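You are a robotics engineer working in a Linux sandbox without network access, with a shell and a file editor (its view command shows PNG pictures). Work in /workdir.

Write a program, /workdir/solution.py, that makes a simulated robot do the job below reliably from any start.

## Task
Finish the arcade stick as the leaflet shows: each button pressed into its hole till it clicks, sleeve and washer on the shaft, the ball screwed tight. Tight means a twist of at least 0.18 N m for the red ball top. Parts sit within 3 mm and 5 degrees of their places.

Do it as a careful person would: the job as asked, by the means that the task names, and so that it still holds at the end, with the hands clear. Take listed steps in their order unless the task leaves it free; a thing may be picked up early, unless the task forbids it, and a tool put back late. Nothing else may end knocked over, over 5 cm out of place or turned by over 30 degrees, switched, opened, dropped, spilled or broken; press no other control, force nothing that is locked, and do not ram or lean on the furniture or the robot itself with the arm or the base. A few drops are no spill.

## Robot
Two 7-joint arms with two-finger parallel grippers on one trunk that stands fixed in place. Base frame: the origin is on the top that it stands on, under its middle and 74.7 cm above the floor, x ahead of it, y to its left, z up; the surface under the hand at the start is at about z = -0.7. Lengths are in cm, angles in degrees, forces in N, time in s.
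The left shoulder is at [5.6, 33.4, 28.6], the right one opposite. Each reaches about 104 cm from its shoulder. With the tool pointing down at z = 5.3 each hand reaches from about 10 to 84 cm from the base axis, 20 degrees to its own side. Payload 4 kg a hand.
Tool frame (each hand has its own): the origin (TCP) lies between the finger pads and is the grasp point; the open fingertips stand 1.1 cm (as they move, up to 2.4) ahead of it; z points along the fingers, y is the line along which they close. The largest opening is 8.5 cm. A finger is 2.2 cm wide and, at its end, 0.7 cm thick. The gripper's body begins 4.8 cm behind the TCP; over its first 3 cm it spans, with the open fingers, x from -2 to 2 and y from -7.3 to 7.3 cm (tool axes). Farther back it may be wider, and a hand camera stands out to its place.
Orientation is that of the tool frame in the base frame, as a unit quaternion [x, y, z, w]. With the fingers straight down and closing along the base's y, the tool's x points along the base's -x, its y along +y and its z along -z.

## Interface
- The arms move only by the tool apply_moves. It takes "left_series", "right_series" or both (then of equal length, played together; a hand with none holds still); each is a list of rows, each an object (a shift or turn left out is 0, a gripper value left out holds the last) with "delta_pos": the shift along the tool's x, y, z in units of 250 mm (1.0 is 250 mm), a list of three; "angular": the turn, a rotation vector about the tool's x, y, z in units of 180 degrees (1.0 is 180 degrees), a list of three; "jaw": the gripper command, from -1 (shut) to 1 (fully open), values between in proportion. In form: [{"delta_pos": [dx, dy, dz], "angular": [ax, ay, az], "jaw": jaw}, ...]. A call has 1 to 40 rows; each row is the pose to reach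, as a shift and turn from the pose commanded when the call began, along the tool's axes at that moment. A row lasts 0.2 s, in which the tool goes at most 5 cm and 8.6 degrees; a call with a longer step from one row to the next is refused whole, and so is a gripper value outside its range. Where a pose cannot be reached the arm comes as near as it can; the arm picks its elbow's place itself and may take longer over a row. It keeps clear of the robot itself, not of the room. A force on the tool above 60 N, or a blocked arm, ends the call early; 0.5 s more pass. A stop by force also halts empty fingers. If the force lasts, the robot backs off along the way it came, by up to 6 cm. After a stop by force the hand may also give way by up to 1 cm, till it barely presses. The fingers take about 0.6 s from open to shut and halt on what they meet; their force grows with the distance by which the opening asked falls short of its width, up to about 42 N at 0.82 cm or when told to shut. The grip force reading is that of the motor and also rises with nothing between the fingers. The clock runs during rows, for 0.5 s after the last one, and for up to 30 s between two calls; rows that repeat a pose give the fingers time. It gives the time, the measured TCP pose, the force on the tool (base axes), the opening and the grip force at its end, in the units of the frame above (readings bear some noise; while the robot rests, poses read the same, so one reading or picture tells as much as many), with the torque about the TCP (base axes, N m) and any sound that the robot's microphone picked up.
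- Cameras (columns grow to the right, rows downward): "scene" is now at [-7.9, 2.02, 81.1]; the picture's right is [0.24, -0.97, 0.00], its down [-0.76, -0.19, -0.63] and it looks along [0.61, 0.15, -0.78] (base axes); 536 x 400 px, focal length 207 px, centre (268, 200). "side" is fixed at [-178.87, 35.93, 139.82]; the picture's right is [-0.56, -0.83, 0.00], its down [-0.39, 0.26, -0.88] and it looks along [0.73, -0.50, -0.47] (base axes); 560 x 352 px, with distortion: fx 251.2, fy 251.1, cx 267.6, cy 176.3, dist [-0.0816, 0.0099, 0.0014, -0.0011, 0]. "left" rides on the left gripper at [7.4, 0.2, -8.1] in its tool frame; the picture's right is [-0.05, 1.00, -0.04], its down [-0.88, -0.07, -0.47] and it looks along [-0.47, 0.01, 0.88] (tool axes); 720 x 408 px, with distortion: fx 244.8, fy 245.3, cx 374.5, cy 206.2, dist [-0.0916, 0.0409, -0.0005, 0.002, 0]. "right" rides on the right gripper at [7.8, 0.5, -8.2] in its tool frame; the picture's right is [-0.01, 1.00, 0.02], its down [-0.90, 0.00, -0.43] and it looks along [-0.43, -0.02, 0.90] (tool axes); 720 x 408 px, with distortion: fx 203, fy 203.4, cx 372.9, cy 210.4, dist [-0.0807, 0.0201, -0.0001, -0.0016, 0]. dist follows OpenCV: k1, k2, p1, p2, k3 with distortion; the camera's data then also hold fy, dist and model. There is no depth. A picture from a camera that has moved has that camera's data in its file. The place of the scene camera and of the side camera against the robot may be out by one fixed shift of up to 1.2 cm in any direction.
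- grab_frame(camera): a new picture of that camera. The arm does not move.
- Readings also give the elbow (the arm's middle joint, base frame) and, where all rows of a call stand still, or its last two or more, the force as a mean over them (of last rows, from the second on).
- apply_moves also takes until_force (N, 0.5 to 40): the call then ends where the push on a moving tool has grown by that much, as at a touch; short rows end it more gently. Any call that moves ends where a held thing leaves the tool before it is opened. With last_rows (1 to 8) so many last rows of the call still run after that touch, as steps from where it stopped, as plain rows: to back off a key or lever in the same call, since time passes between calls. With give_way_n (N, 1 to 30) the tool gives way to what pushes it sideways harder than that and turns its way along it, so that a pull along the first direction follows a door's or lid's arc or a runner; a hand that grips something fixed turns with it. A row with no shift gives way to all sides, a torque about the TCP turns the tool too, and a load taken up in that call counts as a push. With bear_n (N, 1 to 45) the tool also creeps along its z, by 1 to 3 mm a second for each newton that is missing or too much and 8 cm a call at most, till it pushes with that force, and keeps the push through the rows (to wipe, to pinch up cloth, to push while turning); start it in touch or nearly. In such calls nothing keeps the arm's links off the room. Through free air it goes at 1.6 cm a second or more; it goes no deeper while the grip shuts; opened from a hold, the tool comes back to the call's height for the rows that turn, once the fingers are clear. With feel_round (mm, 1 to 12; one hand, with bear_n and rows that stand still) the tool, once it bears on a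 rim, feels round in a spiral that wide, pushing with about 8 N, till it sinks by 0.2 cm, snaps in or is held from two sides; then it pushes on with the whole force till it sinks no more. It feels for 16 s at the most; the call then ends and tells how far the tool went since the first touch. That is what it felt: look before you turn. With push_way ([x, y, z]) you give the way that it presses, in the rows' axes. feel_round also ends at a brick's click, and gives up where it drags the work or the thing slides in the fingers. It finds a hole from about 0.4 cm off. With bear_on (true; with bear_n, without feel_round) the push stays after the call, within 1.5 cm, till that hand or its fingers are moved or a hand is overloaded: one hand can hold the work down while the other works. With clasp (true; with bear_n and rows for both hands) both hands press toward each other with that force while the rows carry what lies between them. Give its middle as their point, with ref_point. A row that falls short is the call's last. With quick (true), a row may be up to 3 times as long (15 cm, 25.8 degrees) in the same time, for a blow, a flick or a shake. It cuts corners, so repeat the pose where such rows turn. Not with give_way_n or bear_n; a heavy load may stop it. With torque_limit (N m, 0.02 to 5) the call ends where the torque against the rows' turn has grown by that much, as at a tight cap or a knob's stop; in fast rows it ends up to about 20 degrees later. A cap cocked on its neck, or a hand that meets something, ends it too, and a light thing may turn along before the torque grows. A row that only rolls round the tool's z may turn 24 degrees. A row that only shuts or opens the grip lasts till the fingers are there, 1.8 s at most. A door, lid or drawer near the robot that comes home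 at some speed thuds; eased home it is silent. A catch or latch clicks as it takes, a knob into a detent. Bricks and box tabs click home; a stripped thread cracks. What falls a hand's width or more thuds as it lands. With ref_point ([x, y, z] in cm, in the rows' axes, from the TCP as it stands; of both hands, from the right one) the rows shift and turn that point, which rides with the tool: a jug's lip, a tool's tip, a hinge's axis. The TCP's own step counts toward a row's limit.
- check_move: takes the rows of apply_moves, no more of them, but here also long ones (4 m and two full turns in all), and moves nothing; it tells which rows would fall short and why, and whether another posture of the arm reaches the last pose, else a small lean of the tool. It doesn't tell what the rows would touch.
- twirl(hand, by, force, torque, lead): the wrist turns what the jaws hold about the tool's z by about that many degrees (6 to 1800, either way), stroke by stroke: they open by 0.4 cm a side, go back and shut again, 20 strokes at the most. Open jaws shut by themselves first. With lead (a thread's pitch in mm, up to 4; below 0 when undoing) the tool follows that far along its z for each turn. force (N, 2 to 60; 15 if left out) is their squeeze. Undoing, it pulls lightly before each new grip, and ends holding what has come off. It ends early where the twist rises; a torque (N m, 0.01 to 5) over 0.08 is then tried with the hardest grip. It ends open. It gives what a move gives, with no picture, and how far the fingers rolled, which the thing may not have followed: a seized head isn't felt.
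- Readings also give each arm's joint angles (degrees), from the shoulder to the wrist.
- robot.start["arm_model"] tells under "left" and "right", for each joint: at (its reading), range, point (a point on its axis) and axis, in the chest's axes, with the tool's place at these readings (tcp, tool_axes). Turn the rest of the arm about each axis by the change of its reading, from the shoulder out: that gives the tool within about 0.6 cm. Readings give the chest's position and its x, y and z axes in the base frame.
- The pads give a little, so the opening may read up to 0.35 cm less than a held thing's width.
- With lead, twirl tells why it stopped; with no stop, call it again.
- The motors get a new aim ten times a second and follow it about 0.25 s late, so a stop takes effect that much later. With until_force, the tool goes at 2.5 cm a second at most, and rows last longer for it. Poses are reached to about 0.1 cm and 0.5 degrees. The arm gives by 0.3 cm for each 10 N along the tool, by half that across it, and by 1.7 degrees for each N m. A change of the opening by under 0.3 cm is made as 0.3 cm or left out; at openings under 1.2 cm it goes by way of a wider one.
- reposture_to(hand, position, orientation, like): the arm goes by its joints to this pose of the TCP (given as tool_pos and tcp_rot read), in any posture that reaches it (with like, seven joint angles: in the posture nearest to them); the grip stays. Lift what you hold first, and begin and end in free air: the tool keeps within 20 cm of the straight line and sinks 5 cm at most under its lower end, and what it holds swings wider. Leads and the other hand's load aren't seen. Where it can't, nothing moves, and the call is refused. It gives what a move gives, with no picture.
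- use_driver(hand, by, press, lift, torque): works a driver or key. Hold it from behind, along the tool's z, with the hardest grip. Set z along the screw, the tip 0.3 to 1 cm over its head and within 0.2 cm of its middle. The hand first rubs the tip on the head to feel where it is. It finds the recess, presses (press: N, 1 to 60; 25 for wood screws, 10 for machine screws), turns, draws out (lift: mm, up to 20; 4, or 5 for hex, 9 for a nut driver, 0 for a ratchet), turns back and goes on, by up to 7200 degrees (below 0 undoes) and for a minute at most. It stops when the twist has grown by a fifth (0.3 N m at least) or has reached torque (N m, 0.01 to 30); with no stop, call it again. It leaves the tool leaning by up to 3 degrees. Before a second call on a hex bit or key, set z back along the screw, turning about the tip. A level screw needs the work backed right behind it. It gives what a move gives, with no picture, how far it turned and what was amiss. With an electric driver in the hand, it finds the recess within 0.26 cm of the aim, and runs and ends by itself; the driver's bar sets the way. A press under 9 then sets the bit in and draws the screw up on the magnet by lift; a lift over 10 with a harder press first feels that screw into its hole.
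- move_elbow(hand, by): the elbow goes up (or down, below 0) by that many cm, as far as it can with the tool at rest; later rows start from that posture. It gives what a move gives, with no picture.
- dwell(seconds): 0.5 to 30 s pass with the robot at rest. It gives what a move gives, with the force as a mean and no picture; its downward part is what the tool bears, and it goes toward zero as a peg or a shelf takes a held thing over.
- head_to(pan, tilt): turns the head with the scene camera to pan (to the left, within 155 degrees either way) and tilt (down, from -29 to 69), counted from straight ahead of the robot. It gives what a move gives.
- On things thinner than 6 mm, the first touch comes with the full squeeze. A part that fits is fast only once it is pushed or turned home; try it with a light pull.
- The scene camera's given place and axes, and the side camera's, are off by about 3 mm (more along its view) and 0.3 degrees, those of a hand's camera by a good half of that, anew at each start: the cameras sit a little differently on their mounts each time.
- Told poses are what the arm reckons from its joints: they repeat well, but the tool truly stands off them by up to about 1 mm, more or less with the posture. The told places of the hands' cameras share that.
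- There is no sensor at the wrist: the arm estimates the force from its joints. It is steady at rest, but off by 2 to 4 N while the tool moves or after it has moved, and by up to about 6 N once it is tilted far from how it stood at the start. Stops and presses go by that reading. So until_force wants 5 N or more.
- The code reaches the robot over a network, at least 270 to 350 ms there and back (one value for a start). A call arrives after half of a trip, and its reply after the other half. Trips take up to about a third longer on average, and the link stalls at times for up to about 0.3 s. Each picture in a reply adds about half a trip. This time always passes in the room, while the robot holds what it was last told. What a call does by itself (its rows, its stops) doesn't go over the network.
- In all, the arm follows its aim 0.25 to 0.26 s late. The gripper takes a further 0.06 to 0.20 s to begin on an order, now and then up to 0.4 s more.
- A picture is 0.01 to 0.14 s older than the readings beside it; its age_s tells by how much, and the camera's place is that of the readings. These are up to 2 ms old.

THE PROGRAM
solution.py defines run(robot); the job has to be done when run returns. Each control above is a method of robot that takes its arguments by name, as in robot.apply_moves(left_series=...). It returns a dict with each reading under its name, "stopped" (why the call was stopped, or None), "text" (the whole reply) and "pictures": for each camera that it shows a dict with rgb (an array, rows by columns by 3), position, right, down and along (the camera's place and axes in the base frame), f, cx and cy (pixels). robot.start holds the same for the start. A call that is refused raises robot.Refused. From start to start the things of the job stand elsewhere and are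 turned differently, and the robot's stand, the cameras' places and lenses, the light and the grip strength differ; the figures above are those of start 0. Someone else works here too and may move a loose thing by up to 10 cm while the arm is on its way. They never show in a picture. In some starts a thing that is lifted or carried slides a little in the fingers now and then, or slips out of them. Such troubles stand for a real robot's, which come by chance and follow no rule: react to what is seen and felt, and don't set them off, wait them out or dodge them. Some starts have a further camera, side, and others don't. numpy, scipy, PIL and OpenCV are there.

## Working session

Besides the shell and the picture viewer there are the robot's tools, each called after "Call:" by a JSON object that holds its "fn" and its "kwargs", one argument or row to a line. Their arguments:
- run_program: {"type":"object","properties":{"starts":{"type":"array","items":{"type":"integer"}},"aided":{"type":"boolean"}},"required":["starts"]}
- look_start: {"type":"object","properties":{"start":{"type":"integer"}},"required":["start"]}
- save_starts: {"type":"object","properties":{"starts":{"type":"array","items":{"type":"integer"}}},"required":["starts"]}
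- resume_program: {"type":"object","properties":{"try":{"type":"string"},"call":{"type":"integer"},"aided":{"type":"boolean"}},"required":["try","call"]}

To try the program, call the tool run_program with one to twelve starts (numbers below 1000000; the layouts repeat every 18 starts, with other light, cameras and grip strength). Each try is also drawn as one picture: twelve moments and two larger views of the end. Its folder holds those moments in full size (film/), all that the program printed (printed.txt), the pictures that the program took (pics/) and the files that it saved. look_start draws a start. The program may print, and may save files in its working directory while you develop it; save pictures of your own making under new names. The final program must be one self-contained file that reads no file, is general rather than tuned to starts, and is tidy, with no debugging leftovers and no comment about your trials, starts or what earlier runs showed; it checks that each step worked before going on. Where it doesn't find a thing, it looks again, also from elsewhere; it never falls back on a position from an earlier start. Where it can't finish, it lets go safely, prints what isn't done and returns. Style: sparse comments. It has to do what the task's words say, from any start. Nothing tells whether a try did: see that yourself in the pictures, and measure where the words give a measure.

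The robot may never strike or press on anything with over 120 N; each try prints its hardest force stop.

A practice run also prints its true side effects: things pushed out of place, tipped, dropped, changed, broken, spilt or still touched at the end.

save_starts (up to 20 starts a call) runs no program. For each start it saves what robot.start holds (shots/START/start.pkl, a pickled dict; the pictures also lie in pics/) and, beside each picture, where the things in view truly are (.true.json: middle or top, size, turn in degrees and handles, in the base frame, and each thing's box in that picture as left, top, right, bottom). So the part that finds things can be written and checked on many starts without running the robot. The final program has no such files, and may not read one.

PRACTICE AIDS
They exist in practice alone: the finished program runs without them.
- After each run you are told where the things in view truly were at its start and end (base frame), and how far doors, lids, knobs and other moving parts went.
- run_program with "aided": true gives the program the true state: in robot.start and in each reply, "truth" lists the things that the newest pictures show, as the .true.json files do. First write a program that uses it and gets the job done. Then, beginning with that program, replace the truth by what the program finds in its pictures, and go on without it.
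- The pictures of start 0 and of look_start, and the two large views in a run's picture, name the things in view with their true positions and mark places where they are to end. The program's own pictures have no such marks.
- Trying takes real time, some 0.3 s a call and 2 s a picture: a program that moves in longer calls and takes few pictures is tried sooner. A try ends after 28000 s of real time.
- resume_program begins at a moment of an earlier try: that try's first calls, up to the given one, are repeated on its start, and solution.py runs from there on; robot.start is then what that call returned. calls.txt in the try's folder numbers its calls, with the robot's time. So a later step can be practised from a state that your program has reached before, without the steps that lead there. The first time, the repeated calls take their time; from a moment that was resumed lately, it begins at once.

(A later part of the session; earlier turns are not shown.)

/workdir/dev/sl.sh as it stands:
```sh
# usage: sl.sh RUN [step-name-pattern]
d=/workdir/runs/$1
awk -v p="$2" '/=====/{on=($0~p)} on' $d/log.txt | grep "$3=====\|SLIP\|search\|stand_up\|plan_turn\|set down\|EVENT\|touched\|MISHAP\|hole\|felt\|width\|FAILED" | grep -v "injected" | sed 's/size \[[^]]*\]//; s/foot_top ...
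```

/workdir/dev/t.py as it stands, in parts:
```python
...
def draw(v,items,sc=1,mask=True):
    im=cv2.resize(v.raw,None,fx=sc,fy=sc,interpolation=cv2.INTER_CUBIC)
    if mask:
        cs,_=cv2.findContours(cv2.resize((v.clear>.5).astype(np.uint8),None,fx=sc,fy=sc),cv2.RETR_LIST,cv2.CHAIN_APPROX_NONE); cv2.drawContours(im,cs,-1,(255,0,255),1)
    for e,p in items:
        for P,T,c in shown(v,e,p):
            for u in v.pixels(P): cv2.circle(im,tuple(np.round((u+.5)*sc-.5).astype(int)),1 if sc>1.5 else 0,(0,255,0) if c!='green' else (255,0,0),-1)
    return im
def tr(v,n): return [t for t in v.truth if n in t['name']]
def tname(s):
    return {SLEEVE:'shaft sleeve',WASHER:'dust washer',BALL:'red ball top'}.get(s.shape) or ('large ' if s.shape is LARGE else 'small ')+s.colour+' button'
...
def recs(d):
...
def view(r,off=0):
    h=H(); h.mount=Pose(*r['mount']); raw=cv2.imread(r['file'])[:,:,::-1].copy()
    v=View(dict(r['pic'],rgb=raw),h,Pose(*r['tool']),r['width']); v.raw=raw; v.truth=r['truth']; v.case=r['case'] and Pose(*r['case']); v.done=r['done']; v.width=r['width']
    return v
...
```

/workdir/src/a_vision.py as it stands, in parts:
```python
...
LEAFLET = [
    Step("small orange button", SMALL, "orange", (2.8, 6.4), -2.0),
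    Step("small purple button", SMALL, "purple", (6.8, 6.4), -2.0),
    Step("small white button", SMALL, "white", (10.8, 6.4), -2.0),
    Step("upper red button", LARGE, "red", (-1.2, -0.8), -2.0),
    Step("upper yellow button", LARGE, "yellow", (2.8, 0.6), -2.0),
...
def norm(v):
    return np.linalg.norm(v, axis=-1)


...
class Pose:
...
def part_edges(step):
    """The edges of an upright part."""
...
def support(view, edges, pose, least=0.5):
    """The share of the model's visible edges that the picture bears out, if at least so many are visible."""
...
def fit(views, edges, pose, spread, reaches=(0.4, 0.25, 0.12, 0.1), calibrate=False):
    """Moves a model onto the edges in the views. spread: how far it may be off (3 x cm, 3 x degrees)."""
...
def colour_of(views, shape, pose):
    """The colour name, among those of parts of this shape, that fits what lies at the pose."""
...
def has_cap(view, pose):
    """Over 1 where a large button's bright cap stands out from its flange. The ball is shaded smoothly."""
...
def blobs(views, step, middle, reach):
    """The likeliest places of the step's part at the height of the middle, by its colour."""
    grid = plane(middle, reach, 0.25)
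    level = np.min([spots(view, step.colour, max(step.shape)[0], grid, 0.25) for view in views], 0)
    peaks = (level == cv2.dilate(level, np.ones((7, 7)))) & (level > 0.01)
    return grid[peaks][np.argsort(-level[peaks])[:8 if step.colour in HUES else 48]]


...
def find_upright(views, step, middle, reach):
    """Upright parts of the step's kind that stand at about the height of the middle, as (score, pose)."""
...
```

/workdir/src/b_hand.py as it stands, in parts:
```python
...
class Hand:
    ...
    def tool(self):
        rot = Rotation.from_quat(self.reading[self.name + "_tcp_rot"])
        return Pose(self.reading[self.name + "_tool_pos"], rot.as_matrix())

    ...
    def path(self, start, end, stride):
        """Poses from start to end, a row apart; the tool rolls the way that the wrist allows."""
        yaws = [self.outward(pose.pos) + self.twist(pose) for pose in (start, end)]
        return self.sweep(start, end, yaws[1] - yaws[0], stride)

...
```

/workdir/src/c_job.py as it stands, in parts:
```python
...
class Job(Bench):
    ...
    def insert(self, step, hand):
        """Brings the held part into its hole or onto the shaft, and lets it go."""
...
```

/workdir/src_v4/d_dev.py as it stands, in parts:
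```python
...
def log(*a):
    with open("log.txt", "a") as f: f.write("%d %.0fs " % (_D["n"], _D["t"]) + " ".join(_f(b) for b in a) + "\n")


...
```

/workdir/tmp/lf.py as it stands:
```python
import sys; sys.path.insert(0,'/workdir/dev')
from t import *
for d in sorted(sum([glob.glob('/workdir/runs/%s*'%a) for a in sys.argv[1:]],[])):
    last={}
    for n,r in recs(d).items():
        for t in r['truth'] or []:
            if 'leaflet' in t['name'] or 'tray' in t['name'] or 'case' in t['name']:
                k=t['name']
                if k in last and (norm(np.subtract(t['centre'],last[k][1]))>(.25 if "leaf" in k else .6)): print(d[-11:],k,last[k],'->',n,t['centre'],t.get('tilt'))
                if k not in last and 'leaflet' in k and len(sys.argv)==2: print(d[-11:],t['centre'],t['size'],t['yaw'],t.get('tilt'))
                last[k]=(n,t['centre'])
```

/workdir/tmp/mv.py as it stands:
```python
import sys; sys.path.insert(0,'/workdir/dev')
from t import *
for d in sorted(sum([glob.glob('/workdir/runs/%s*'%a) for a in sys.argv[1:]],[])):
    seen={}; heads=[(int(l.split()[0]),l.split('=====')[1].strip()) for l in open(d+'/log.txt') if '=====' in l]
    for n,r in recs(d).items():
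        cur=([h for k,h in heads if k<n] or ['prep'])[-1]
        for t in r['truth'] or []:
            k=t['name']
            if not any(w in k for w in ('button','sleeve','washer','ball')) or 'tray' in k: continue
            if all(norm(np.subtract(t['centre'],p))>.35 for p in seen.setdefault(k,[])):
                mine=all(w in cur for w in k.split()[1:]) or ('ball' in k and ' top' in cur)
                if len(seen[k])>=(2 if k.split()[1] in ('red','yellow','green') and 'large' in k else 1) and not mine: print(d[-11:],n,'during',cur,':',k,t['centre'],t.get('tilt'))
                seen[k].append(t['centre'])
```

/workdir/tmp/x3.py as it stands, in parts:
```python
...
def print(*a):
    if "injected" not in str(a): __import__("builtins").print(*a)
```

Call:
{"fn": "run_program", "kwargs": {
  "starts": [63,64,65,66,67,68,69,70,71,76],
  "aided": true
}}

```text
start 63: the program ran to its end; ended at 927 s after 394 calls; force stops 0; side effects: none; picture: runs/029_start63/film.png
truly, at the start (base frame, cm): arcade stick case middle [48.6, 9.4, 3.6], turned 141.0 degrees; shaft sleeve middle [59.5, -24.2, 1.4], turned -99.0 degrees; dust washer middle [67.2, -18.2, 0.6], turned 152.0 degrees; large red button middle [19.4, 22.4, 1.3], turned -10.0 degrees; large yellow button middle [12.6, 19.0, 1.3], turned -77.0 degrees; large green button middle [33.3, 24.4, 1.3], turned 24.0 degrees; large blue button middle [26.8, 33.5, 1.3], turned -145.0 degrees; large white button middle [24.6, 27.1, 1.3], turned 41.0 degrees; large red button middle [17.2, 13.8, 1.3], turned 139.0 degrees; large yellow button middle [27.8, 19.7, 1.3], turned 166.0 degrees; large green button middle [24.1, 17.0, 1.3], turned -79.0 degrees; small orange button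 middle [55.0, -15.7, 1.3], turned -28.0 degrees; small purple button middle [70.2, -10.5, 1.3], turned 27.0 degrees; small white button middle [62.4, -13.9, 1.3], turned 49.0 degrees; red ball top middle [73.8, -16.3, 1.3], turned 31.0 degrees; arcade stick leaflet middle [22.9, -19.3, 12.4], turned 134.0 degrees
truly, at the end (base frame, cm): arcade stick case middle [48.6, 9.2, 3.6], turned 141.0 degrees; shaft sleeve middle [56.8, 4.8, 5.4], turned -51.0 degrees; dust washer middle [56.8, 4.8, 3.8], turned -152.0 degrees; large red button middle [48.8, 13.9, 3.3], turned -73.0 degrees; large yellow button middle [45.7, 16.4, 3.3], turned -72.0 degrees; large green button middle [43.0, 19.4, 3.3], turned -7.0 degrees; large blue button middle [40.2, 16.1, 3.3], turned -172.0 degrees; large white button middle [52.8, 12.4, 3.3], turned 10.0 degrees; large red button middle [50.0, 9.1, 3.3], turned -169.0 degrees; large yellow button middle [46.1, 10.6, 3.3], turned 114.0 degrees; large green button middle [43.0, 13.1, 3.3], turned 154.0 degrees; small orange button middle [42.4, 6.1, 3.3], turned 69.0 degrees; small purple button middle [39.3, 8.6, 3.3], turned 1.0 degrees; small white button middle [36.2, 11.1, 3.3], turned 138.0 degrees; red ball top middle [56.9, 4.8, 8.7], turned 115.0 degrees
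done 14 sim 927 real 953 cpu 38 MB 188

start 64: the program ran to its end; ended at 927 s after 389 calls; force stops 0; side effects: none; picture: runs/029_start64/film.png
truly, at the start (base frame, cm): arcade stick case middle [56.0, -4.2, 3.4], turned -123.0 degrees; shaft sleeve middle [68.9, -35.6, 1.2], turned 138.0 degrees; dust washer middle [77.1, -29.6, 0.5], turned 136.0 degrees; large red button middle [45.2, 22.1, 1.2], turned -150.0 degrees; large yellow button middle [26.2, 12.3, 1.2], turned 142.0 degrees; large green button middle [33.8, 18.8, 1.2], turned -44.0 degrees; large blue button middle [37.0, 10.5, 1.2], turned 40.0 degrees; large white button middle [30.9, 14.3, 1.2], turned 176.0 degrees; large red button middle [32.1, 6.8, 1.2], turned -1.0 degrees; large yellow button middle [40.5, 27.1, 1.2], turned 36.0 degrees; large green button middle [37.5, 15.9, 1.2], turned -175.0 degrees; small orange button middle [67.4, -27.9, 1.2], turned 164.0 degrees; small purple button middle [77.5, -16.9, 1.2], turned -142.0 degrees; small white button middle [72.3, -23.4, 1.2], turned -23.0 degrees; red ball top middle [80.8, -24.3, 1.2], turned 161.0 degrees; arcade stick leaflet middle [29.0, -26.2, 12.3], turned 134.0 degrees
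truly, at the end (base frame, cm): arcade stick case middle [56.0, -4.2, 3.4], turned -123.0 degrees; shaft sleeve middle [59.5, 4.5, 5.2], turned -175.0 degrees; dust washer middle [59.5, 4.5, 3.7], turned -177.0 degrees; large red button middle [56.0, -2.8, 3.2], turned 134.0 degrees; large yellow button middle [49.2, -7.9, 3.2], turned -156.0 degrees; large green button middle [52.8, -10.3, 3.2], turned -62.0 degrees; large blue button middle [50.2, -13.3, 3.2], turned -29.0 degrees; large white button middle [52.4, -0.4, 3.2], turned 160.0 degrees; large red button middle [51.4, -4.6, 3.2], turned -38.0 degrees; large yellow button middle [55.0, -6.9, 3.2], turned -84.0 degrees; large green button middle [46.6, -11.0, 3.2], turned -135.0 degrees; small orange button middle [59.9, -10.0, 3.2], turned -140.0 degrees; small purple button middle [57.7, -13.4, 3.2], turned -132.0 degrees; small white button middle [55.6, -16.8, 3.2], turned 34.0 degrees; red ball top middle [59.5, 4.5, 8.6], turned -158.0 degrees; arcade stick leaflet middle [29.0, -26.2, 12.3], turned 134.0 degrees
done 14 sim 927 real 1000 cpu 38 MB 186

start 65: the program ran to its end; ended at 951 s after 400 calls; force stops 0; side effects: none; picture: runs/029_start65/film.png
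truly, at the start (base frame, cm): arcade stick case middle [42.5, -0.2, 4.2], turned 133.0 degrees; shaft sleeve middle [59.6, -24.5, 2.0], turned -121.0 degrees; dust washer middle [68.0, -19.4, 1.3], turned -46.0 degrees; large red button middle [16.1, 9.6, 2.0], turned 121.0 degrees; large yellow button middle [27.8, 20.0, 2.0], turned 39.0 degrees; large green button middle [23.8, 22.8, 2.0], turned -65.0 degrees; large blue button middle [40.1, 26.3, 1.5], turned -30.0 degrees; large white button middle [18.4, 18.3, 2.0], turned -39.0 degrees; large red button middle [25.7, 11.8, 2.0], turned -34.0 degrees; large yellow button middle [31.1, 32.7, 1.5], turned 176.0 degrees; large green button middle [21.1, 5.4, 2.0], turned 81.0 degrees; small orange button middle [70.7, -7.5, 2.0], turned 19.0 degrees; small purple button middle [65.0, -14.1, 2.0], turned -60.0 degrees; small white button middle [59.2, -15.8, 2.0], turned -114.0 degrees; red ball top middle [74.2, -13.1, 2.0], turned 58.0 degrees; arcade stick leaflet middle [24.4, -21.5, 13.1], turned 153.0 degrees
truly, at the end (base frame, cm): arcade stick case middle [42.5, -0.3, 4.2], turned 133.0 degrees; shaft sleeve middle [50.0, -5.9, 6.0], turned -92.0 degrees; dust washer middle [50.1, -5.9, 4.5], turned 2.0 degrees; large red button middle [43.3, 4.2, 4.0], turned 55.0 degrees; large yellow button middle [40.1, 1.3, 4.0], turned -78.0 degrees; large green button middle [38.3, 10.5, 4.0], turned -128.0 degrees; large blue button middle [35.2, 7.6, 4.0], turned -111.0 degrees; large white button middle [47.0, 2.2, 4.0], turned -128.0 degrees; large red button middle [43.9, -0.7, 4.0], turned -132.0 degrees; large yellow button middle [40.6, 7.2, 4.0], turned 30.0 degrees; large green button middle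 [37.4, 4.3, 4.0], turned 71.0 degrees; small orange button middle [35.8, -2.6, 4.0], turned 94.0 degrees; small purple button middle [33.1, 0.4, 4.0], turned 22.0 degrees; small white button middle [30.4, 3.3, 4.0], turned 21.0 degrees; red ball top middle [50.0, -5.9, 9.4], turned 73.0 degrees
done 14 sim 951 real 1032 cpu 51 MB 202

start 66: the program ran to its end; ended at 1146 s after 494 calls; force stops 0; side effects: none; picture: runs/029_start66/film.png
truly, at the start (base frame, cm): arcade stick case middle [54.0, -2.1, 4.4], turned 52.0 degrees; shaft sleeve middle [68.1, -25.0, 2.2], turned -172.0 degrees; dust washer middle [73.5, -21.1, 1.5], turned 130.0 degrees; large red button middle [28.1, 18.0, 2.2], turned -122.0 degrees; large yellow button middle [27.6, 11.9, 2.2], turned -86.0 degrees; large green button middle [24.1, 7.3, 2.2], turned 104.0 degrees; large blue button middle [28.0, 3.9, 2.2], turned -43.0 degrees; large white button middle [35.4, 16.4, 2.2], turned -68.0 degrees; large red button middle [39.8, 20.5, 2.2], turned 126.0 degrees; large yellow button middle [34.1, 24.0, 2.2], turned -105.0 degrees; large green button middle [33.3, 8.6, 2.2], turned 97.0 degrees; small orange button middle [62.0, -18.7, 2.2], turned -159.0 degrees; small purple button middle [68.1, -16.7, 2.2], turned 150.0 degrees; small white button middle [72.3, -9.8, 2.2], turned 179.0 degrees; red ball top middle [79.2, -18.1, 2.2], turned 10.0 degrees; arcade stick leaflet middle [32.7, -24.5, 13.3], turned 145.0 degrees
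truly, at the end (base frame, cm): arcade stick case middle [45.0, -0.6, 4.4], turned 50.0 degrees; shaft sleeve middle [40.5, -8.8, 6.2], turned -136.0 degrees; dust washer middle [40.6, -8.8, 4.7], turned -156.0 degrees; large red button middle [44.9, -2.0, 4.2], turned 140.0 degrees; large yellow button middle [46.4, 2.0, 4.2], turned -124.0 degrees; large green button middle [55.2, 5.0, 4.2], turned 164.0 degrees; large blue button middle [51.9, 7.7, 4.2], turned 61.0 degrees; large white button middle [48.2, -4.7, 4.2], turned -46.0 degrees; large red button middle [49.7, -0.8, 4.2], turned 35.0 degrees; large yellow button middle [52.2, 2.3, 4.2], turned -83.0 degrees; large green button middle [48.9, 5.1, 4.2], turned 161.0 degrees; small orange button middle [41.9, 5.7, 4.2], turned -60.0 degrees; small purple button middle [44.5, 8.8, 4.2], turned -171.0 degrees; small white button middle [47.0, 11.8, 4.2], turned -89.0 degrees; red ball top middle [40.5, -8.8, 9.5], turned -47.0 degrees; arcade stick leaflet middle [32.7, -24.5, 13.3], turned 145.0 degrees
done 14 sim 1146 real 1246 cpu 49 MB 222

start 67: the program ran to its end; ended at 950 s after 387 calls; force stops 0; side effects: none; picture: runs/029_start67/film.png
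truly, at the start (base frame, cm): arcade stick case middle [46.9, -8.2, 4.0], turned -41.0 degrees; shaft sleeve middle [65.5, -33.7, 1.8], turned -4.0 degrees; dust washer middle [68.8, -30.2, 1.1], turned -51.0 degrees; large red button middle [28.5, 9.6, 1.8], turned -74.0 degrees; large yellow button middle [31.0, 14.0, 1.8], turned 45.0 degrees; large green button middle [19.8, 11.5, 1.8], turned 28.0 degrees; large blue button middle [39.3, 17.1, 1.8], turned -179.0 degrees; large white button middle [24.9, 15.0, 1.8], turned 173.0 degrees; large red button middle [34.7, 22.2, 1.8], turned 18.0 degrees; large yellow button middle [27.1, 20.2, 1.8], turned -65.0 degrees; large green button middle [23.3, 5.5, 1.8], turned -166.0 degrees; small orange button middle [58.4, -32.1, 1.8], turned 53.0 degrees; small purple button middle [61.9, -26.1, 1.8], turned 90.0 degrees; small white button middle [66.9, -21.0, 1.8], turned -138.0 degrees; red ball top middle [72.4, -26.7, 1.8], turned -70.0 degrees; button tray middle [28.3, 15.0, 0.2], turned 128.0 degrees
truly, at the end (base frame, cm): arcade stick case middle [46.9, -8.2, 4.0], turned -41.0 degrees; shaft sleeve middle [38.8, -3.5, 5.8], turned 23.0 degrees; dust washer middle [38.8, -3.5, 4.3], turned -15.0 degrees; large red button middle [45.4, -8.0, 3.8], turned -35.0 degrees; large yellow button middle [49.4, -9.6, 3.8], turned 34.0 degrees; large green button middle [52.1, -18.6, 3.8], turned 48.0 degrees; large blue button middle [55.0, -15.3, 3.8], turned -169.0 degrees; large white button middle [42.6, -11.2, 3.8], turned 132.0 degrees; large red button middle [46.5, -12.8, 3.8], turned 48.0 degrees; large yellow button middle [49.5, -15.5, 3.8], turned 173.0 degrees; large green button middle [52.4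, -12.3, 3.8], turned -150.0 degrees; small orange button middle [53.2, -5.3, 3.8], turned 53.0 degrees; small purple button middle [56.2, -7.9, 3.8], turned 107.0 degrees; small white button middle [59.2, -10.5, 3.8], turned -141.0 degrees; red ball top middle [38.8, -3.5, 9.1], turned -42.0 degrees; teal t-shirt middle [72.6, -59.2, 4.0], its own corners (two of the hem, then the upper outer ends) [[79.0, -52.3, -0.1], [73.1, -61.2, -0.2], [70.0, -44.2, 0.8], [81.7, -59.0, -0.3]], the middle of its top edge [62.3, -64.1, 0.1], 12% lying open
done 14 sim 950 real 1055 cpu 37 MB 189

start 68: the program ran to its end; ended at 971 s after 397 calls; force stops 0; side effects: none; picture: runs/029_start68/film.png
truly, at the start (base frame, cm): arcade stick case middle [50.3, -6.1, 3.6], turned -45.0 degrees; shaft sleeve middle [66.5, -31.2, 1.3], turned 33.0 degrees; dust washer middle [73.4, -27.1, 0.6], turned -57.0 degrees; large red button middle [29.4, 16.4, 1.3], turned 45.0 degrees; large yellow button middle [35.5, 18.9, 1.3], turned -173.0 degrees; large green button middle [24.5, 10.9, 1.3], turned 167.0 degrees; large blue button middle [47.4, 23.2, 0.8], turned 120.0 degrees; large white button middle [33.9, 7.1, 1.3], turned -19.0 degrees; large red button middle [37.3, 11.3, 1.3], turned -10.0 degrees; large yellow button middle [28.3, 4.1, 1.3], turned -9.0 degrees; large green button middle [40.7, 20.6, 1.3], turned 37.0 degrees; small orange button middle [60.3, -26.2, 1.3], turned 3.0 degrees; small purple button middle [74.0, -18.7, 1.3], turned 80.0 degrees; small white button middle [69.0, -18.3, 1.3], turned 6.0 degrees; red ball top middle [78.0, -23.8, 1.3], turned 115.0 degrees; arcade stick leaflet middle [30.9, -23.9, 12.4], turned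 130.0 degrees
truly, at the end (base frame, cm): arcade stick case middle [55.8, -3.0, 3.6], turned -47.0 degrees; shaft sleeve middle [48.3, 2.5, 5.3], turned 106.0 degrees; dust washer middle [48.3, 2.5, 3.8], turned -7.0 degrees; large red button middle [54.9, -7.6, 3.3], turned -74.0 degrees; large yellow button middle [58.1, -4.7, 3.3], turned 178.0 degrees; large green button middle [59.9, -13.9, 3.3], turned 141.0 degrees; large blue button middle [63.1, -11.0, 3.3], turned 39.0 degrees; large white button middle [51.2, -5.6, 3.3], turned 39.0 degrees; large red button middle [54.4, -2.7, 3.3], turned 42.0 degrees; large yellow button middle [57.7, -10.5, 3.3], turned 53.0 degrees; large green button middle [60.8, -7.6, 3.3], turned 4.0 degrees; small orange button middle [62.4, -0.7, 3.3], turned 86.0 degrees; small purple button middle [65.1, -3.7, 3.3], turned 53.0 degrees; small white button middle [67.8, -6.6, 3.3], turned -54.0 degrees; red ball top middle [48.2, 2.6, 8.7], turned 162.0 degrees
done 14 sim 970 real 1021 cpu 38 MB 190

start 69: the program ran to its end; ended at 990 s after 403 calls; force stops 0; side effects: none; picture: runs/029_start69/film.png
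truly, at the start (base frame, cm): arcade stick case middle [51.4, -2.3, 3.5], turned 51.0 degrees; shaft sleeve middle [61.2, -28.0, 1.3], turned 66.0 degrees; dust washer middle [69.4, -24.7, 0.6], turned -55.0 degrees; large red button middle [29.1, 11.6, 1.3], turned 34.0 degrees; large yellow button middle [31.1, 18.3, 1.3], turned -13.0 degrees; large green button middle [31.7, 25.0, 1.3], turned 159.0 degrees; large blue button middle [45.7, 18.8, 0.8], turned 113.0 degrees; large white button middle [19.0, 9.1, 1.3], turned 28.0 degrees; large red button middle [24.7, 6.7, 1.3], turned -110.0 degrees; large yellow button middle [24.7, 21.5, 1.3], turned 68.0 degrees; large green button middle [22.7, 16.0, 1.3], turned -50.0 degrees; small orange button middle [70.5, -14.9, 1.3], turned 41.0 degrees; small purple button middle [63.5, -20.0, 1.3], turned 96.0 degrees; small white button middle [60.1, -23.1, 1.3], turned -119.0 degrees; red ball top middle [75.1, -21.4, 1.3], turned 131.0 degrees; button tray middle [26.8, 16.7, -0.3], turned 144.0 degrees
truly, at the end (base frame, cm): arcade stick case middle [51.4, -2.3, 3.5], turned 51.0 degrees; shaft sleeve middle [47.0, -10.6, 5.3], turned 96.0 degrees; dust washer middle [47.0, -10.6, 3.8], turned -14.0 degrees; large red button middle [51.3, -3.7, 3.3], turned 38.0 degrees; large yellow button middle [52.7, 0.3, 3.3], turned -105.0 degrees; large green button middle [55.2, 3.4, 3.3], turned 60.0 degrees; large blue button middle [58.1, 6.1, 3.3], turned -168.0 degrees; large white button middle [54.6, -6.4, 3.3], turned -50.0 degrees; large red button middle [56.0, -2.4, 3.3], turned -132.0 degrees; large yellow button middle [58.5, 0.7, 3.3], turned -24.0 degrees; large green button middle [61.5, 3.5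, 3.3], turned -164.0 degrees; small orange button middle [48.1, 3.9, 3.3], turned 68.0 degrees; small purple button middle [50.6, 7.0, 3.3], turned 177.0 degrees; small white button middle [53.2, 10.1, 3.3], turned -73.0 degrees; red ball top middle [47.0, -10.6, 8.7], turned -144.0 degrees
done 14 sim 990 real 1092 cpu 41 MB 185

start 70: the simulator could not run this start; take another

start 71: the program ran to its end; ended at 912 s after 389 calls; force stops 0; side effects: none; picture: runs/029_start71/film.png
truly, at the start (base frame, cm): arcade stick case middle [45.0, -0.9, 4.0], turned 135.0 degrees; shaft sleeve middle [61.4, -27.8, 1.8], turned 91.0 degrees; dust washer middle [67.7, -23.5, 1.1], turned -38.0 degrees; large red button middle [26.7, 19.9, 1.8], turned -126.0 degrees; large yellow button middle [25.6, 12.5, 1.8], turned 179.0 degrees; large green button middle [15.1, 12.3, 1.8], turned 145.0 degrees; large blue button middle [40.5, 25.4, 1.3], turned -74.0 degrees; large white button middle [31.4, 18.3, 1.8], turned 34.0 degrees; large red button middle [20.8, 8.6, 1.8], turned -140.0 degrees; large yellow button middle [28.9, 24.2, 1.8], turned 95.0 degrees; large green button middle [21.3, 18.0, 1.8], turned -32.0 degrees; small orange button middle [67.5, -10.8, 1.8], turned -172.0 degrees; small purple button middle [57.8, -23.6, 1.8], turned 138.0 degrees; small white button middle [60.9, -21.1, 1.8], turned 1.0 degrees; red ball top middle [70.2, -18.6, 1.8], turned 150.0 degrees; arcade stick leaflet middle [23.3, -18.9, 12.9], turned 141.0 degrees
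truly, at the end (base frame, cm): arcade stick case middle [45.0, -1.0, 4.0], turned 135.0 degrees; shaft sleeve middle [52.8, -6.2, 5.8], turned 121.0 degrees; dust washer middle [52.8, -6.2, 4.3], turned 64.0 degrees; large red button middle [45.7, 3.6, 3.8], turned 177.0 degrees; large yellow button middle [42.6, 0.6, 3.8], turned 116.0 degrees; large green button middle [39.8, 3.4, 3.8], turned -168.0 degrees; large blue button middle [37.4, 6.7, 3.8], turned -165.0 degrees; large white button middle [49.5, 1.8, 3.8], turned 78.0 degrees; large red button middle [46.4, -1.2, 3.8], turned -176.0 degrees; large yellow button middle [42.8, 6.5, 3.8], turned 35.0 degrees; large green button middle [40.5, 9.7, 3.8], turned -82.0 degrees; small orange button middle [38.5, -3.5, 3.8], turned -149.0 degrees; small purple button middle [35.7, -0.6, 3.8], turned -133.0 degrees; small white button middle [32.9, 2.2, 3.8], turned 100.0 degrees; red ball top middle [52.8, -6.2, 9.2], turned 139.0 degrees; teal t-shirt middle [72.8, -52.5, 4.0], its own corners (two of the hem, then the upper outer ends) [[78.7, -45.2, -0.1], [73.4, -54.5, -0.2], [69.1, -37.7, 0.8], [81.8, -51.7, -0.3]], the middle of its top edge [62.8, -58.2, 0.1], 12% lying open
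done 14 sim 912 real 1021 cpu 39 MB 185

start 76: the program ran to its end; ended at 917 s after 388 calls; force stops 0; side effects: none; picture: runs/029_start76/film.png
truly, at the start (base frame, cm): arcade stick case middle [54.5, -7.9, 4.1], turned -123.0 degrees; shaft sleeve middle [70.7, -31.6, 1.9], turned 163.0 degrees; dust washer middle [74.1, -24.3, 1.1], turned -57.0 degrees; large red button middle [31.2, -4.4, 1.8], turned -77.0 degrees; large yellow button middle [27.7, 8.8, 1.8], turned 146.0 degrees; large green button middle [34.2, 13.2, 1.8], turned -101.0 degrees; large blue button middle [25.2, 3.1, 1.8], turned 166.0 degrees; large white button middle [37.9, 8.5, 1.8], turned 66.0 degrees; large red button middle [33.6, 2.1, 1.8], turned 156.0 degrees; large yellow button middle [48.6, 17.7, 1.3], turned 173.0 degrees; large green button middle [37.8, 18.0, 1.8], turned 119.0 degrees; small orange button middle [73.0, -14.4, 1.8], turned 33.0 degrees; small purple button middle [67.3, -17.9, 1.8], turned 79.0 degrees; small white button middle [65.4, -24.3, 1.8], turned -69.0 degrees; red ball top middle [76.2, -17.6, 1.8], turned 2.0 degrees; arcade stick leaflet middle [33.8, -30.9, 12.9], turned 147.0 degrees
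truly, at the end (base frame, cm): arcade stick case middle [54.5, -7.9, 4.1], turned -123.0 degrees; shaft sleeve middle [58.0, 0.8, 5.9], turned -114.0 degrees; dust washer middle [58.0, 0.8, 4.3], turned -23.0 degrees; large red button middle [49.9, -8.2, 3.9], turned -19.0 degrees; large yellow button middle [53.5, -10.6, 3.9], turned -171.0 degrees; large green button middle [51.3, -13.9, 3.9], turned -166.0 degrees; large blue button middle [48.6, -17.0, 3.9], turned 110.0 degrees; large white button middle [50.9, -4.1, 3.9], turned 60.0 degrees; large red button middle [54.5, -6.5, 3.9], turned 166.0 degrees; large yellow button middle [47.7, -11.6, 3.9], turned 36.0 degrees; large green button middle [45.0, -14.6, 3.9], turned 151.0 degrees; small orange button middle [58.3, -13.7, 3.9], turned 88.0 degrees; small purple button middle [56.2, -17.1, 3.9], turned 142.0 degrees; small white button middle [54.0, -20.4, 3.9], turned -55.0 degrees; red ball top middle [58.0, 0.8, 9.2], turned 23.0 degrees; arcade stick leaflet middle [33.8, -30.9, 12.9], turned 147.0 degrees
done 14 sim 917 real 986 cpu 36 MB 189
```

```bash
cd /workdir && python3 tmp/lf.py 029 029 | sort -u; python3 tmp/mv.py 029; for s in 66 65 69; do echo "## $s"; bash dev/sl.sh 029_start$s '.' 'above \[\]\|' | grep -B1 -v "=====" | grep -v "^--" | head -30; done
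```

```text
029_start66 arcade stick case (66, [54.0, -2.1, 4.4]) -> 68 [45.2, -0.6, 4.4] 0
029_start68 arcade stick case (23, [50.3, -6.1, 3.6]) -> 25 [55.8, -3.0, 3.6] 0
029_start68 230 during lower white button : large blue button [63.1, -11.0, 3.3] 0
## 66
388 ===== ball top
399 stand_up [[0.80 [79.23 -17.96 0.63] 0.00]] T [-0.06 -0.09 0.02]  tilt 0 
399 hole 0.03 [-0.65 -0.67 -0.36]
399 plan_turn [right 6.73 3.50 -52.44 44.38 [1.39 5.00 0.06 40.00 -40 80.00]]
413 set down [0.05 -0.03 -0.09] 79.90 [0.70 1.00 1.90]
428 stand_up [[0.81 [38.85 -3.83 4.75] 0.00]] T [-0.82 -0.35 -0.12]  tilt 80 
428 hole 0.31 [-0.01 -0.98 -0.20]
428 plan_turn [right 1.85 3.50 46.62 -75.70 [0.06 0.35 1.40 40.00 35 3.45]]
442 set down [-0.01 0.11 -0.08] 3.52 [2.00 2.30 1.30]
457 stand_up [[0.80 [40.27 -3.31 4.63] 0.00]] T [-0.09 -0.04 -0.21]  tilt 0 
457 hole 0.01 [0.13 -0.94 -0.32]
462 hole 0.00 [0.12 0.61 0.79]
473 felt [-0.02 0.10 3.93]  
## 65
312 ===== sleeve
317 search []
321 search []
326 search [[0.62 [59.64 -24.43 0.18] 0.00]]
360 ===== ball top
365 hole 0.00 [-0.01 -0.86 0.52]
376 felt [-0.06 -0.15 4.05] None
## 69
77 ===== small purple button
85 above []
90 search [[0.73 [69.98 -13.10 -0.48] 0.00]]
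367 ===== ball top
372 hole 0.05 [0.73 -0.68 0.08]
383 felt [-0.02 -0.04 4.06]  
```

```bash
cd /workdir && for s in 65 66; do grep stock runs/029_start$s/log.txt | sed 's/\] \[\([a-z]\)/\n\1/g' | grep " -[0-9.]* [-0-9.]*\]"; done; grep -A1 "== ball" runs/029_start66/log.txt; grep -h stock runs/02[89]*/log.txt | grep -o "sleeve [0-9.]*" | tr '\n' ' '; grep -h stock runs/02[89]*/log.txt | grep -o "top [0-9.]*" | tr '\n' ' '
cat > tmp/s.py <<'E'
import sys; sys.path.insert(0,'/workdir/dev')
from t import *
ims=[]
for d,n,si,table in (('029_start65',52,11,-.2),('029_start66',52,13,0)):
    n=[int(l.split()[0]) for l in open('/workdir/runs/'+d+'/log.txt') if 'stock' in l][0]
    R=recs('/workdir/runs/'+d); ks=[k for k in R if k<=n][-2:]; V=[view(R[k]) for k in ks]; step=LEAFLET[si]
    T=tr(V[0],tname(step))[0]; c=np.array(T['centre']); print(ks,T,[v.tool.pos for v in V])
    mid=np.array([*V[-1].tool.pos[:2],table+.5])
    B=blobs(V,step,mid+.75*3.4*Z,30); print(len(B),norm((B-c)[:,:2]).round(1).min(),norm((B-c)[:,:2]).argmin())
    E=part_edges(step); p=fit(V,E,Pose(c-1.7*Z),(1,1,.4,0,0,0))
    print(p.pos,[round(support(v,E,p),2) for v in V],[colour_of([v],step.shape,p) for v in V],[has_cap(v,p) for v in V])
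    ims.append(np.hstack([draw(v,[(E,p)],1) for v in V]))
cv2.imwrite('/workdir/tmp/a.png',np.vstack(ims)[:,:,::-1])
E
python3 tmp/s.py
```

```text
small orange button 1.08 [70.74 -7.45 0.43]
small purple button 0.99 [64.99 -14.09 0.36]
small white button 0.96 [59.26 -15.70 0.39]
lower red button 0.71 [74.25 -12.96 -0.03]
washer 1.10 [68.10 -19.42 1.10]
ball top 1.06 [74.25 -12.96 0.49]]]
87 207s stock [[small orange button 0.56 [78.64 -17.79 0.50]
small orange button 0.90 [61.99 -18.58 0.56]
small purple button 0.95 [68.18 -16.57 0.55]
small white button 1.01 [72.32 -9.66 0.58]
sleeve 0.93 [68.17 -24.86 0.56]
washer 0.91 [73.60 -21.09 1.43]]]
388 749s ===== ball top
388 749s candidates [[0.89 [79.26 -18.01 0.53]]]
sleeve 0.97 sleeve 1.01 sleeve 0.90 sleeve 0.95 sleeve 1.01 sleeve 0.92 sleeve 0.90 sleeve 0.82 sleeve 0.95 sleeve 0.93 sleeve 1.05 sleeve 0.89 sleeve 1.01 sleeve 0.99 sleeve 0.91 top 0.66 top 1.10 top 1.13 top 0.68 top 1.10 top 1.16 top 1.07 top 1.09 top 0.67 top 1.14 top 0.72 top 1.07 top 1.11 top 0.65 top 1.04 top 0.64 top 1.06 top 0.68 top 1.11 top 0.70 top 1.16 top 0.67 top 1.05 top 1.03 top 1.10 [50, 52] {'name': 'shaft sleeve', 'centre': [59.6, -24.5, 2.0], 'size': [1.3, 1.3, 3.4], 'yaw': -121.0, 'tilt': 0, 'foot_top_z': [0.3, 3.7]} [array([ 69.14, -18.22,  17.88]), array([66.47, -9.53, 18.09])]
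48 7.0 41
[ 59.61 -24.47   0.32] [np.float64(0.67), np.float64(0.18)] ['black', 'black'] [np.float32(-0.92778087), np.float32(-0.8195246)]
[85, 87] {'name': 'red ball top', 'centre': [79.2, -18.1, 2.2], 'size': [3.5, 3.5, 3.3], 'yaw': 10.0, 'tilt': 0, 'foot_top_z': [0.5, 3.8]} [array([ 66.78, -22.99,  18.66]), array([ 64.4 , -13.92,  18.77])]
8 1.2 0
[ 79.25 -17.92   0.65] [np.float64(0.53), np.float64(0.8)] ['black', 'black'] [np.float32(0.0), np.float32(0.0)]
```

View /workdir/tmp/a.png

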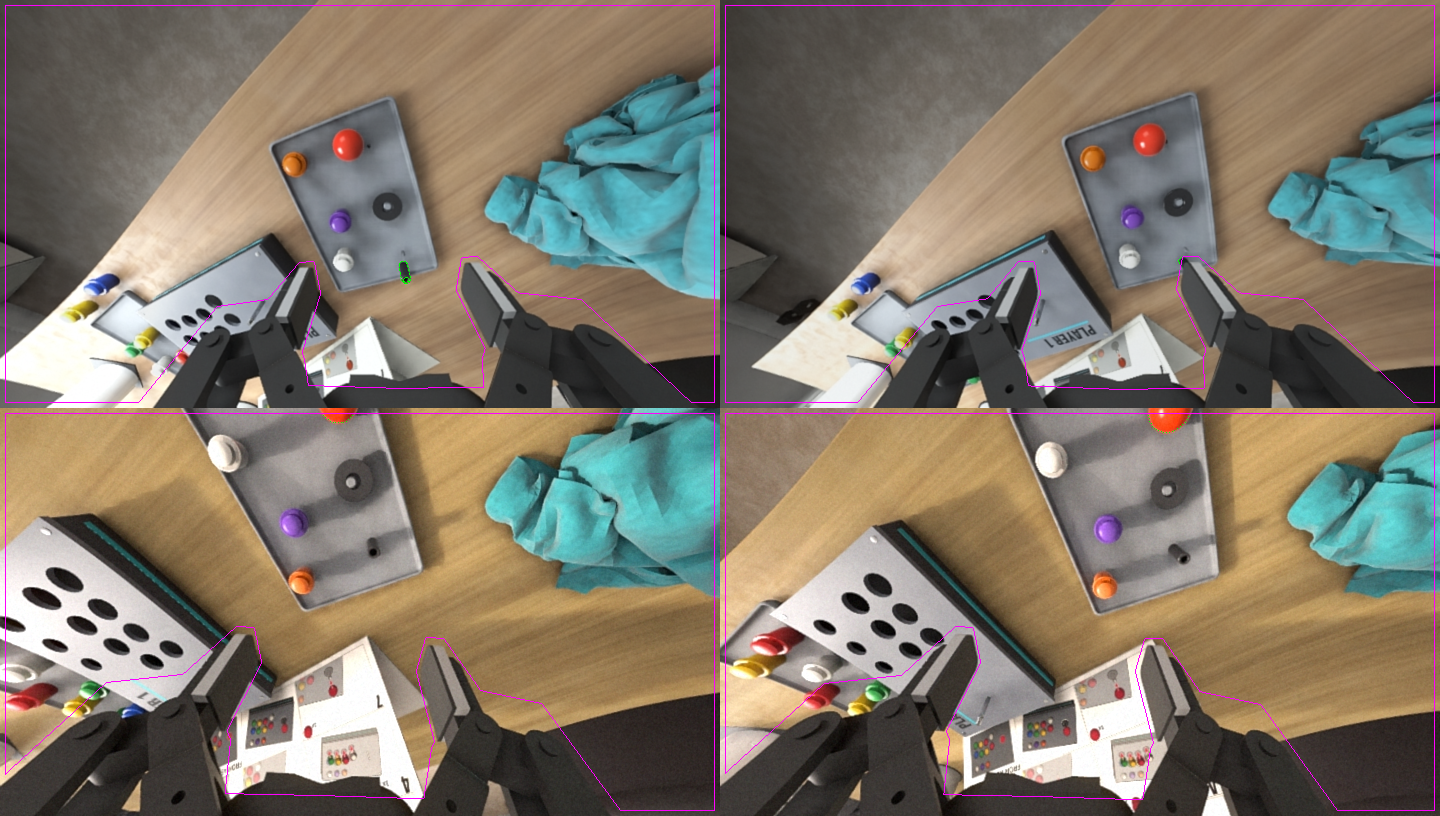

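```bash
cd /workdir && cat > tmp/s.py <<'E'
import sys; sys.path.insert(0,'/workdir/dev')
from t import *
ims=[]
R=recs('/workdir/runs/029_start66'); ks=list(R); step=LEAFLET[13]
for i in (4,6):
    V=[view(R[k]) for k in ks[i:i+2]]
    T=tr(V[0],tname(step))[0]; c=np.array(T['centre']); print([v.tool.pos for v in V])
    mid=np.array([*V[-1].tool.pos[:2],.5])
    print([(round(s,2),p.pos) for s,p in find_upright(V,step,mid,30)])
    E=part_edges(step); p=fit(V,E,Pose(c-1.7*Z),(1,1,.4,0,0,0))
    print(p.pos,[round(support(v,E,p),2) for v in V],[colour_of([v],step.shape,p) for v in V],[has_cap(v,p) for v in V])
    ims.append(np.hstack([draw(v,[(E,p)],1) for v in V]))
cv2.imwrite('/workdir/tmp/a.png',np.vstack(ims[:1])[:,:,::-1])
E
python3 tmp/s.py
```

```text
[array([ 66.35, -33.03,  34.07]), array([ 63.67, -16.04,  34.01])]
[(np.float64(0.28), array([ 34.96, -18.34,   0.4 ])), (np.float64(0.23), array([ 61.25, -18.38,   0.35]))]
[ 79.05 -17.87   0.69] [np.float64(0.59), np.float64(0.93)] ['black', 'red'] [np.float32(0.015196204), np.float32(0.26374608)]
[array([ 56.02, -17.99,  33.99]), array([48.48, -2.73, 33.95])]
[(np.float64(0.33), array([39.42, 20.75,  0.75])), (np.float64(0.29), array([27.63, 18.32,  0.7 ])), (np.float64(0.12), array([ 61.8 , -18.93,   0.11]))]
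[ 79.2 -18.1   0.5] [0.0, 0.0] ['black', 'black'] [np.float32(0.0), np.float32(0.0)]
```

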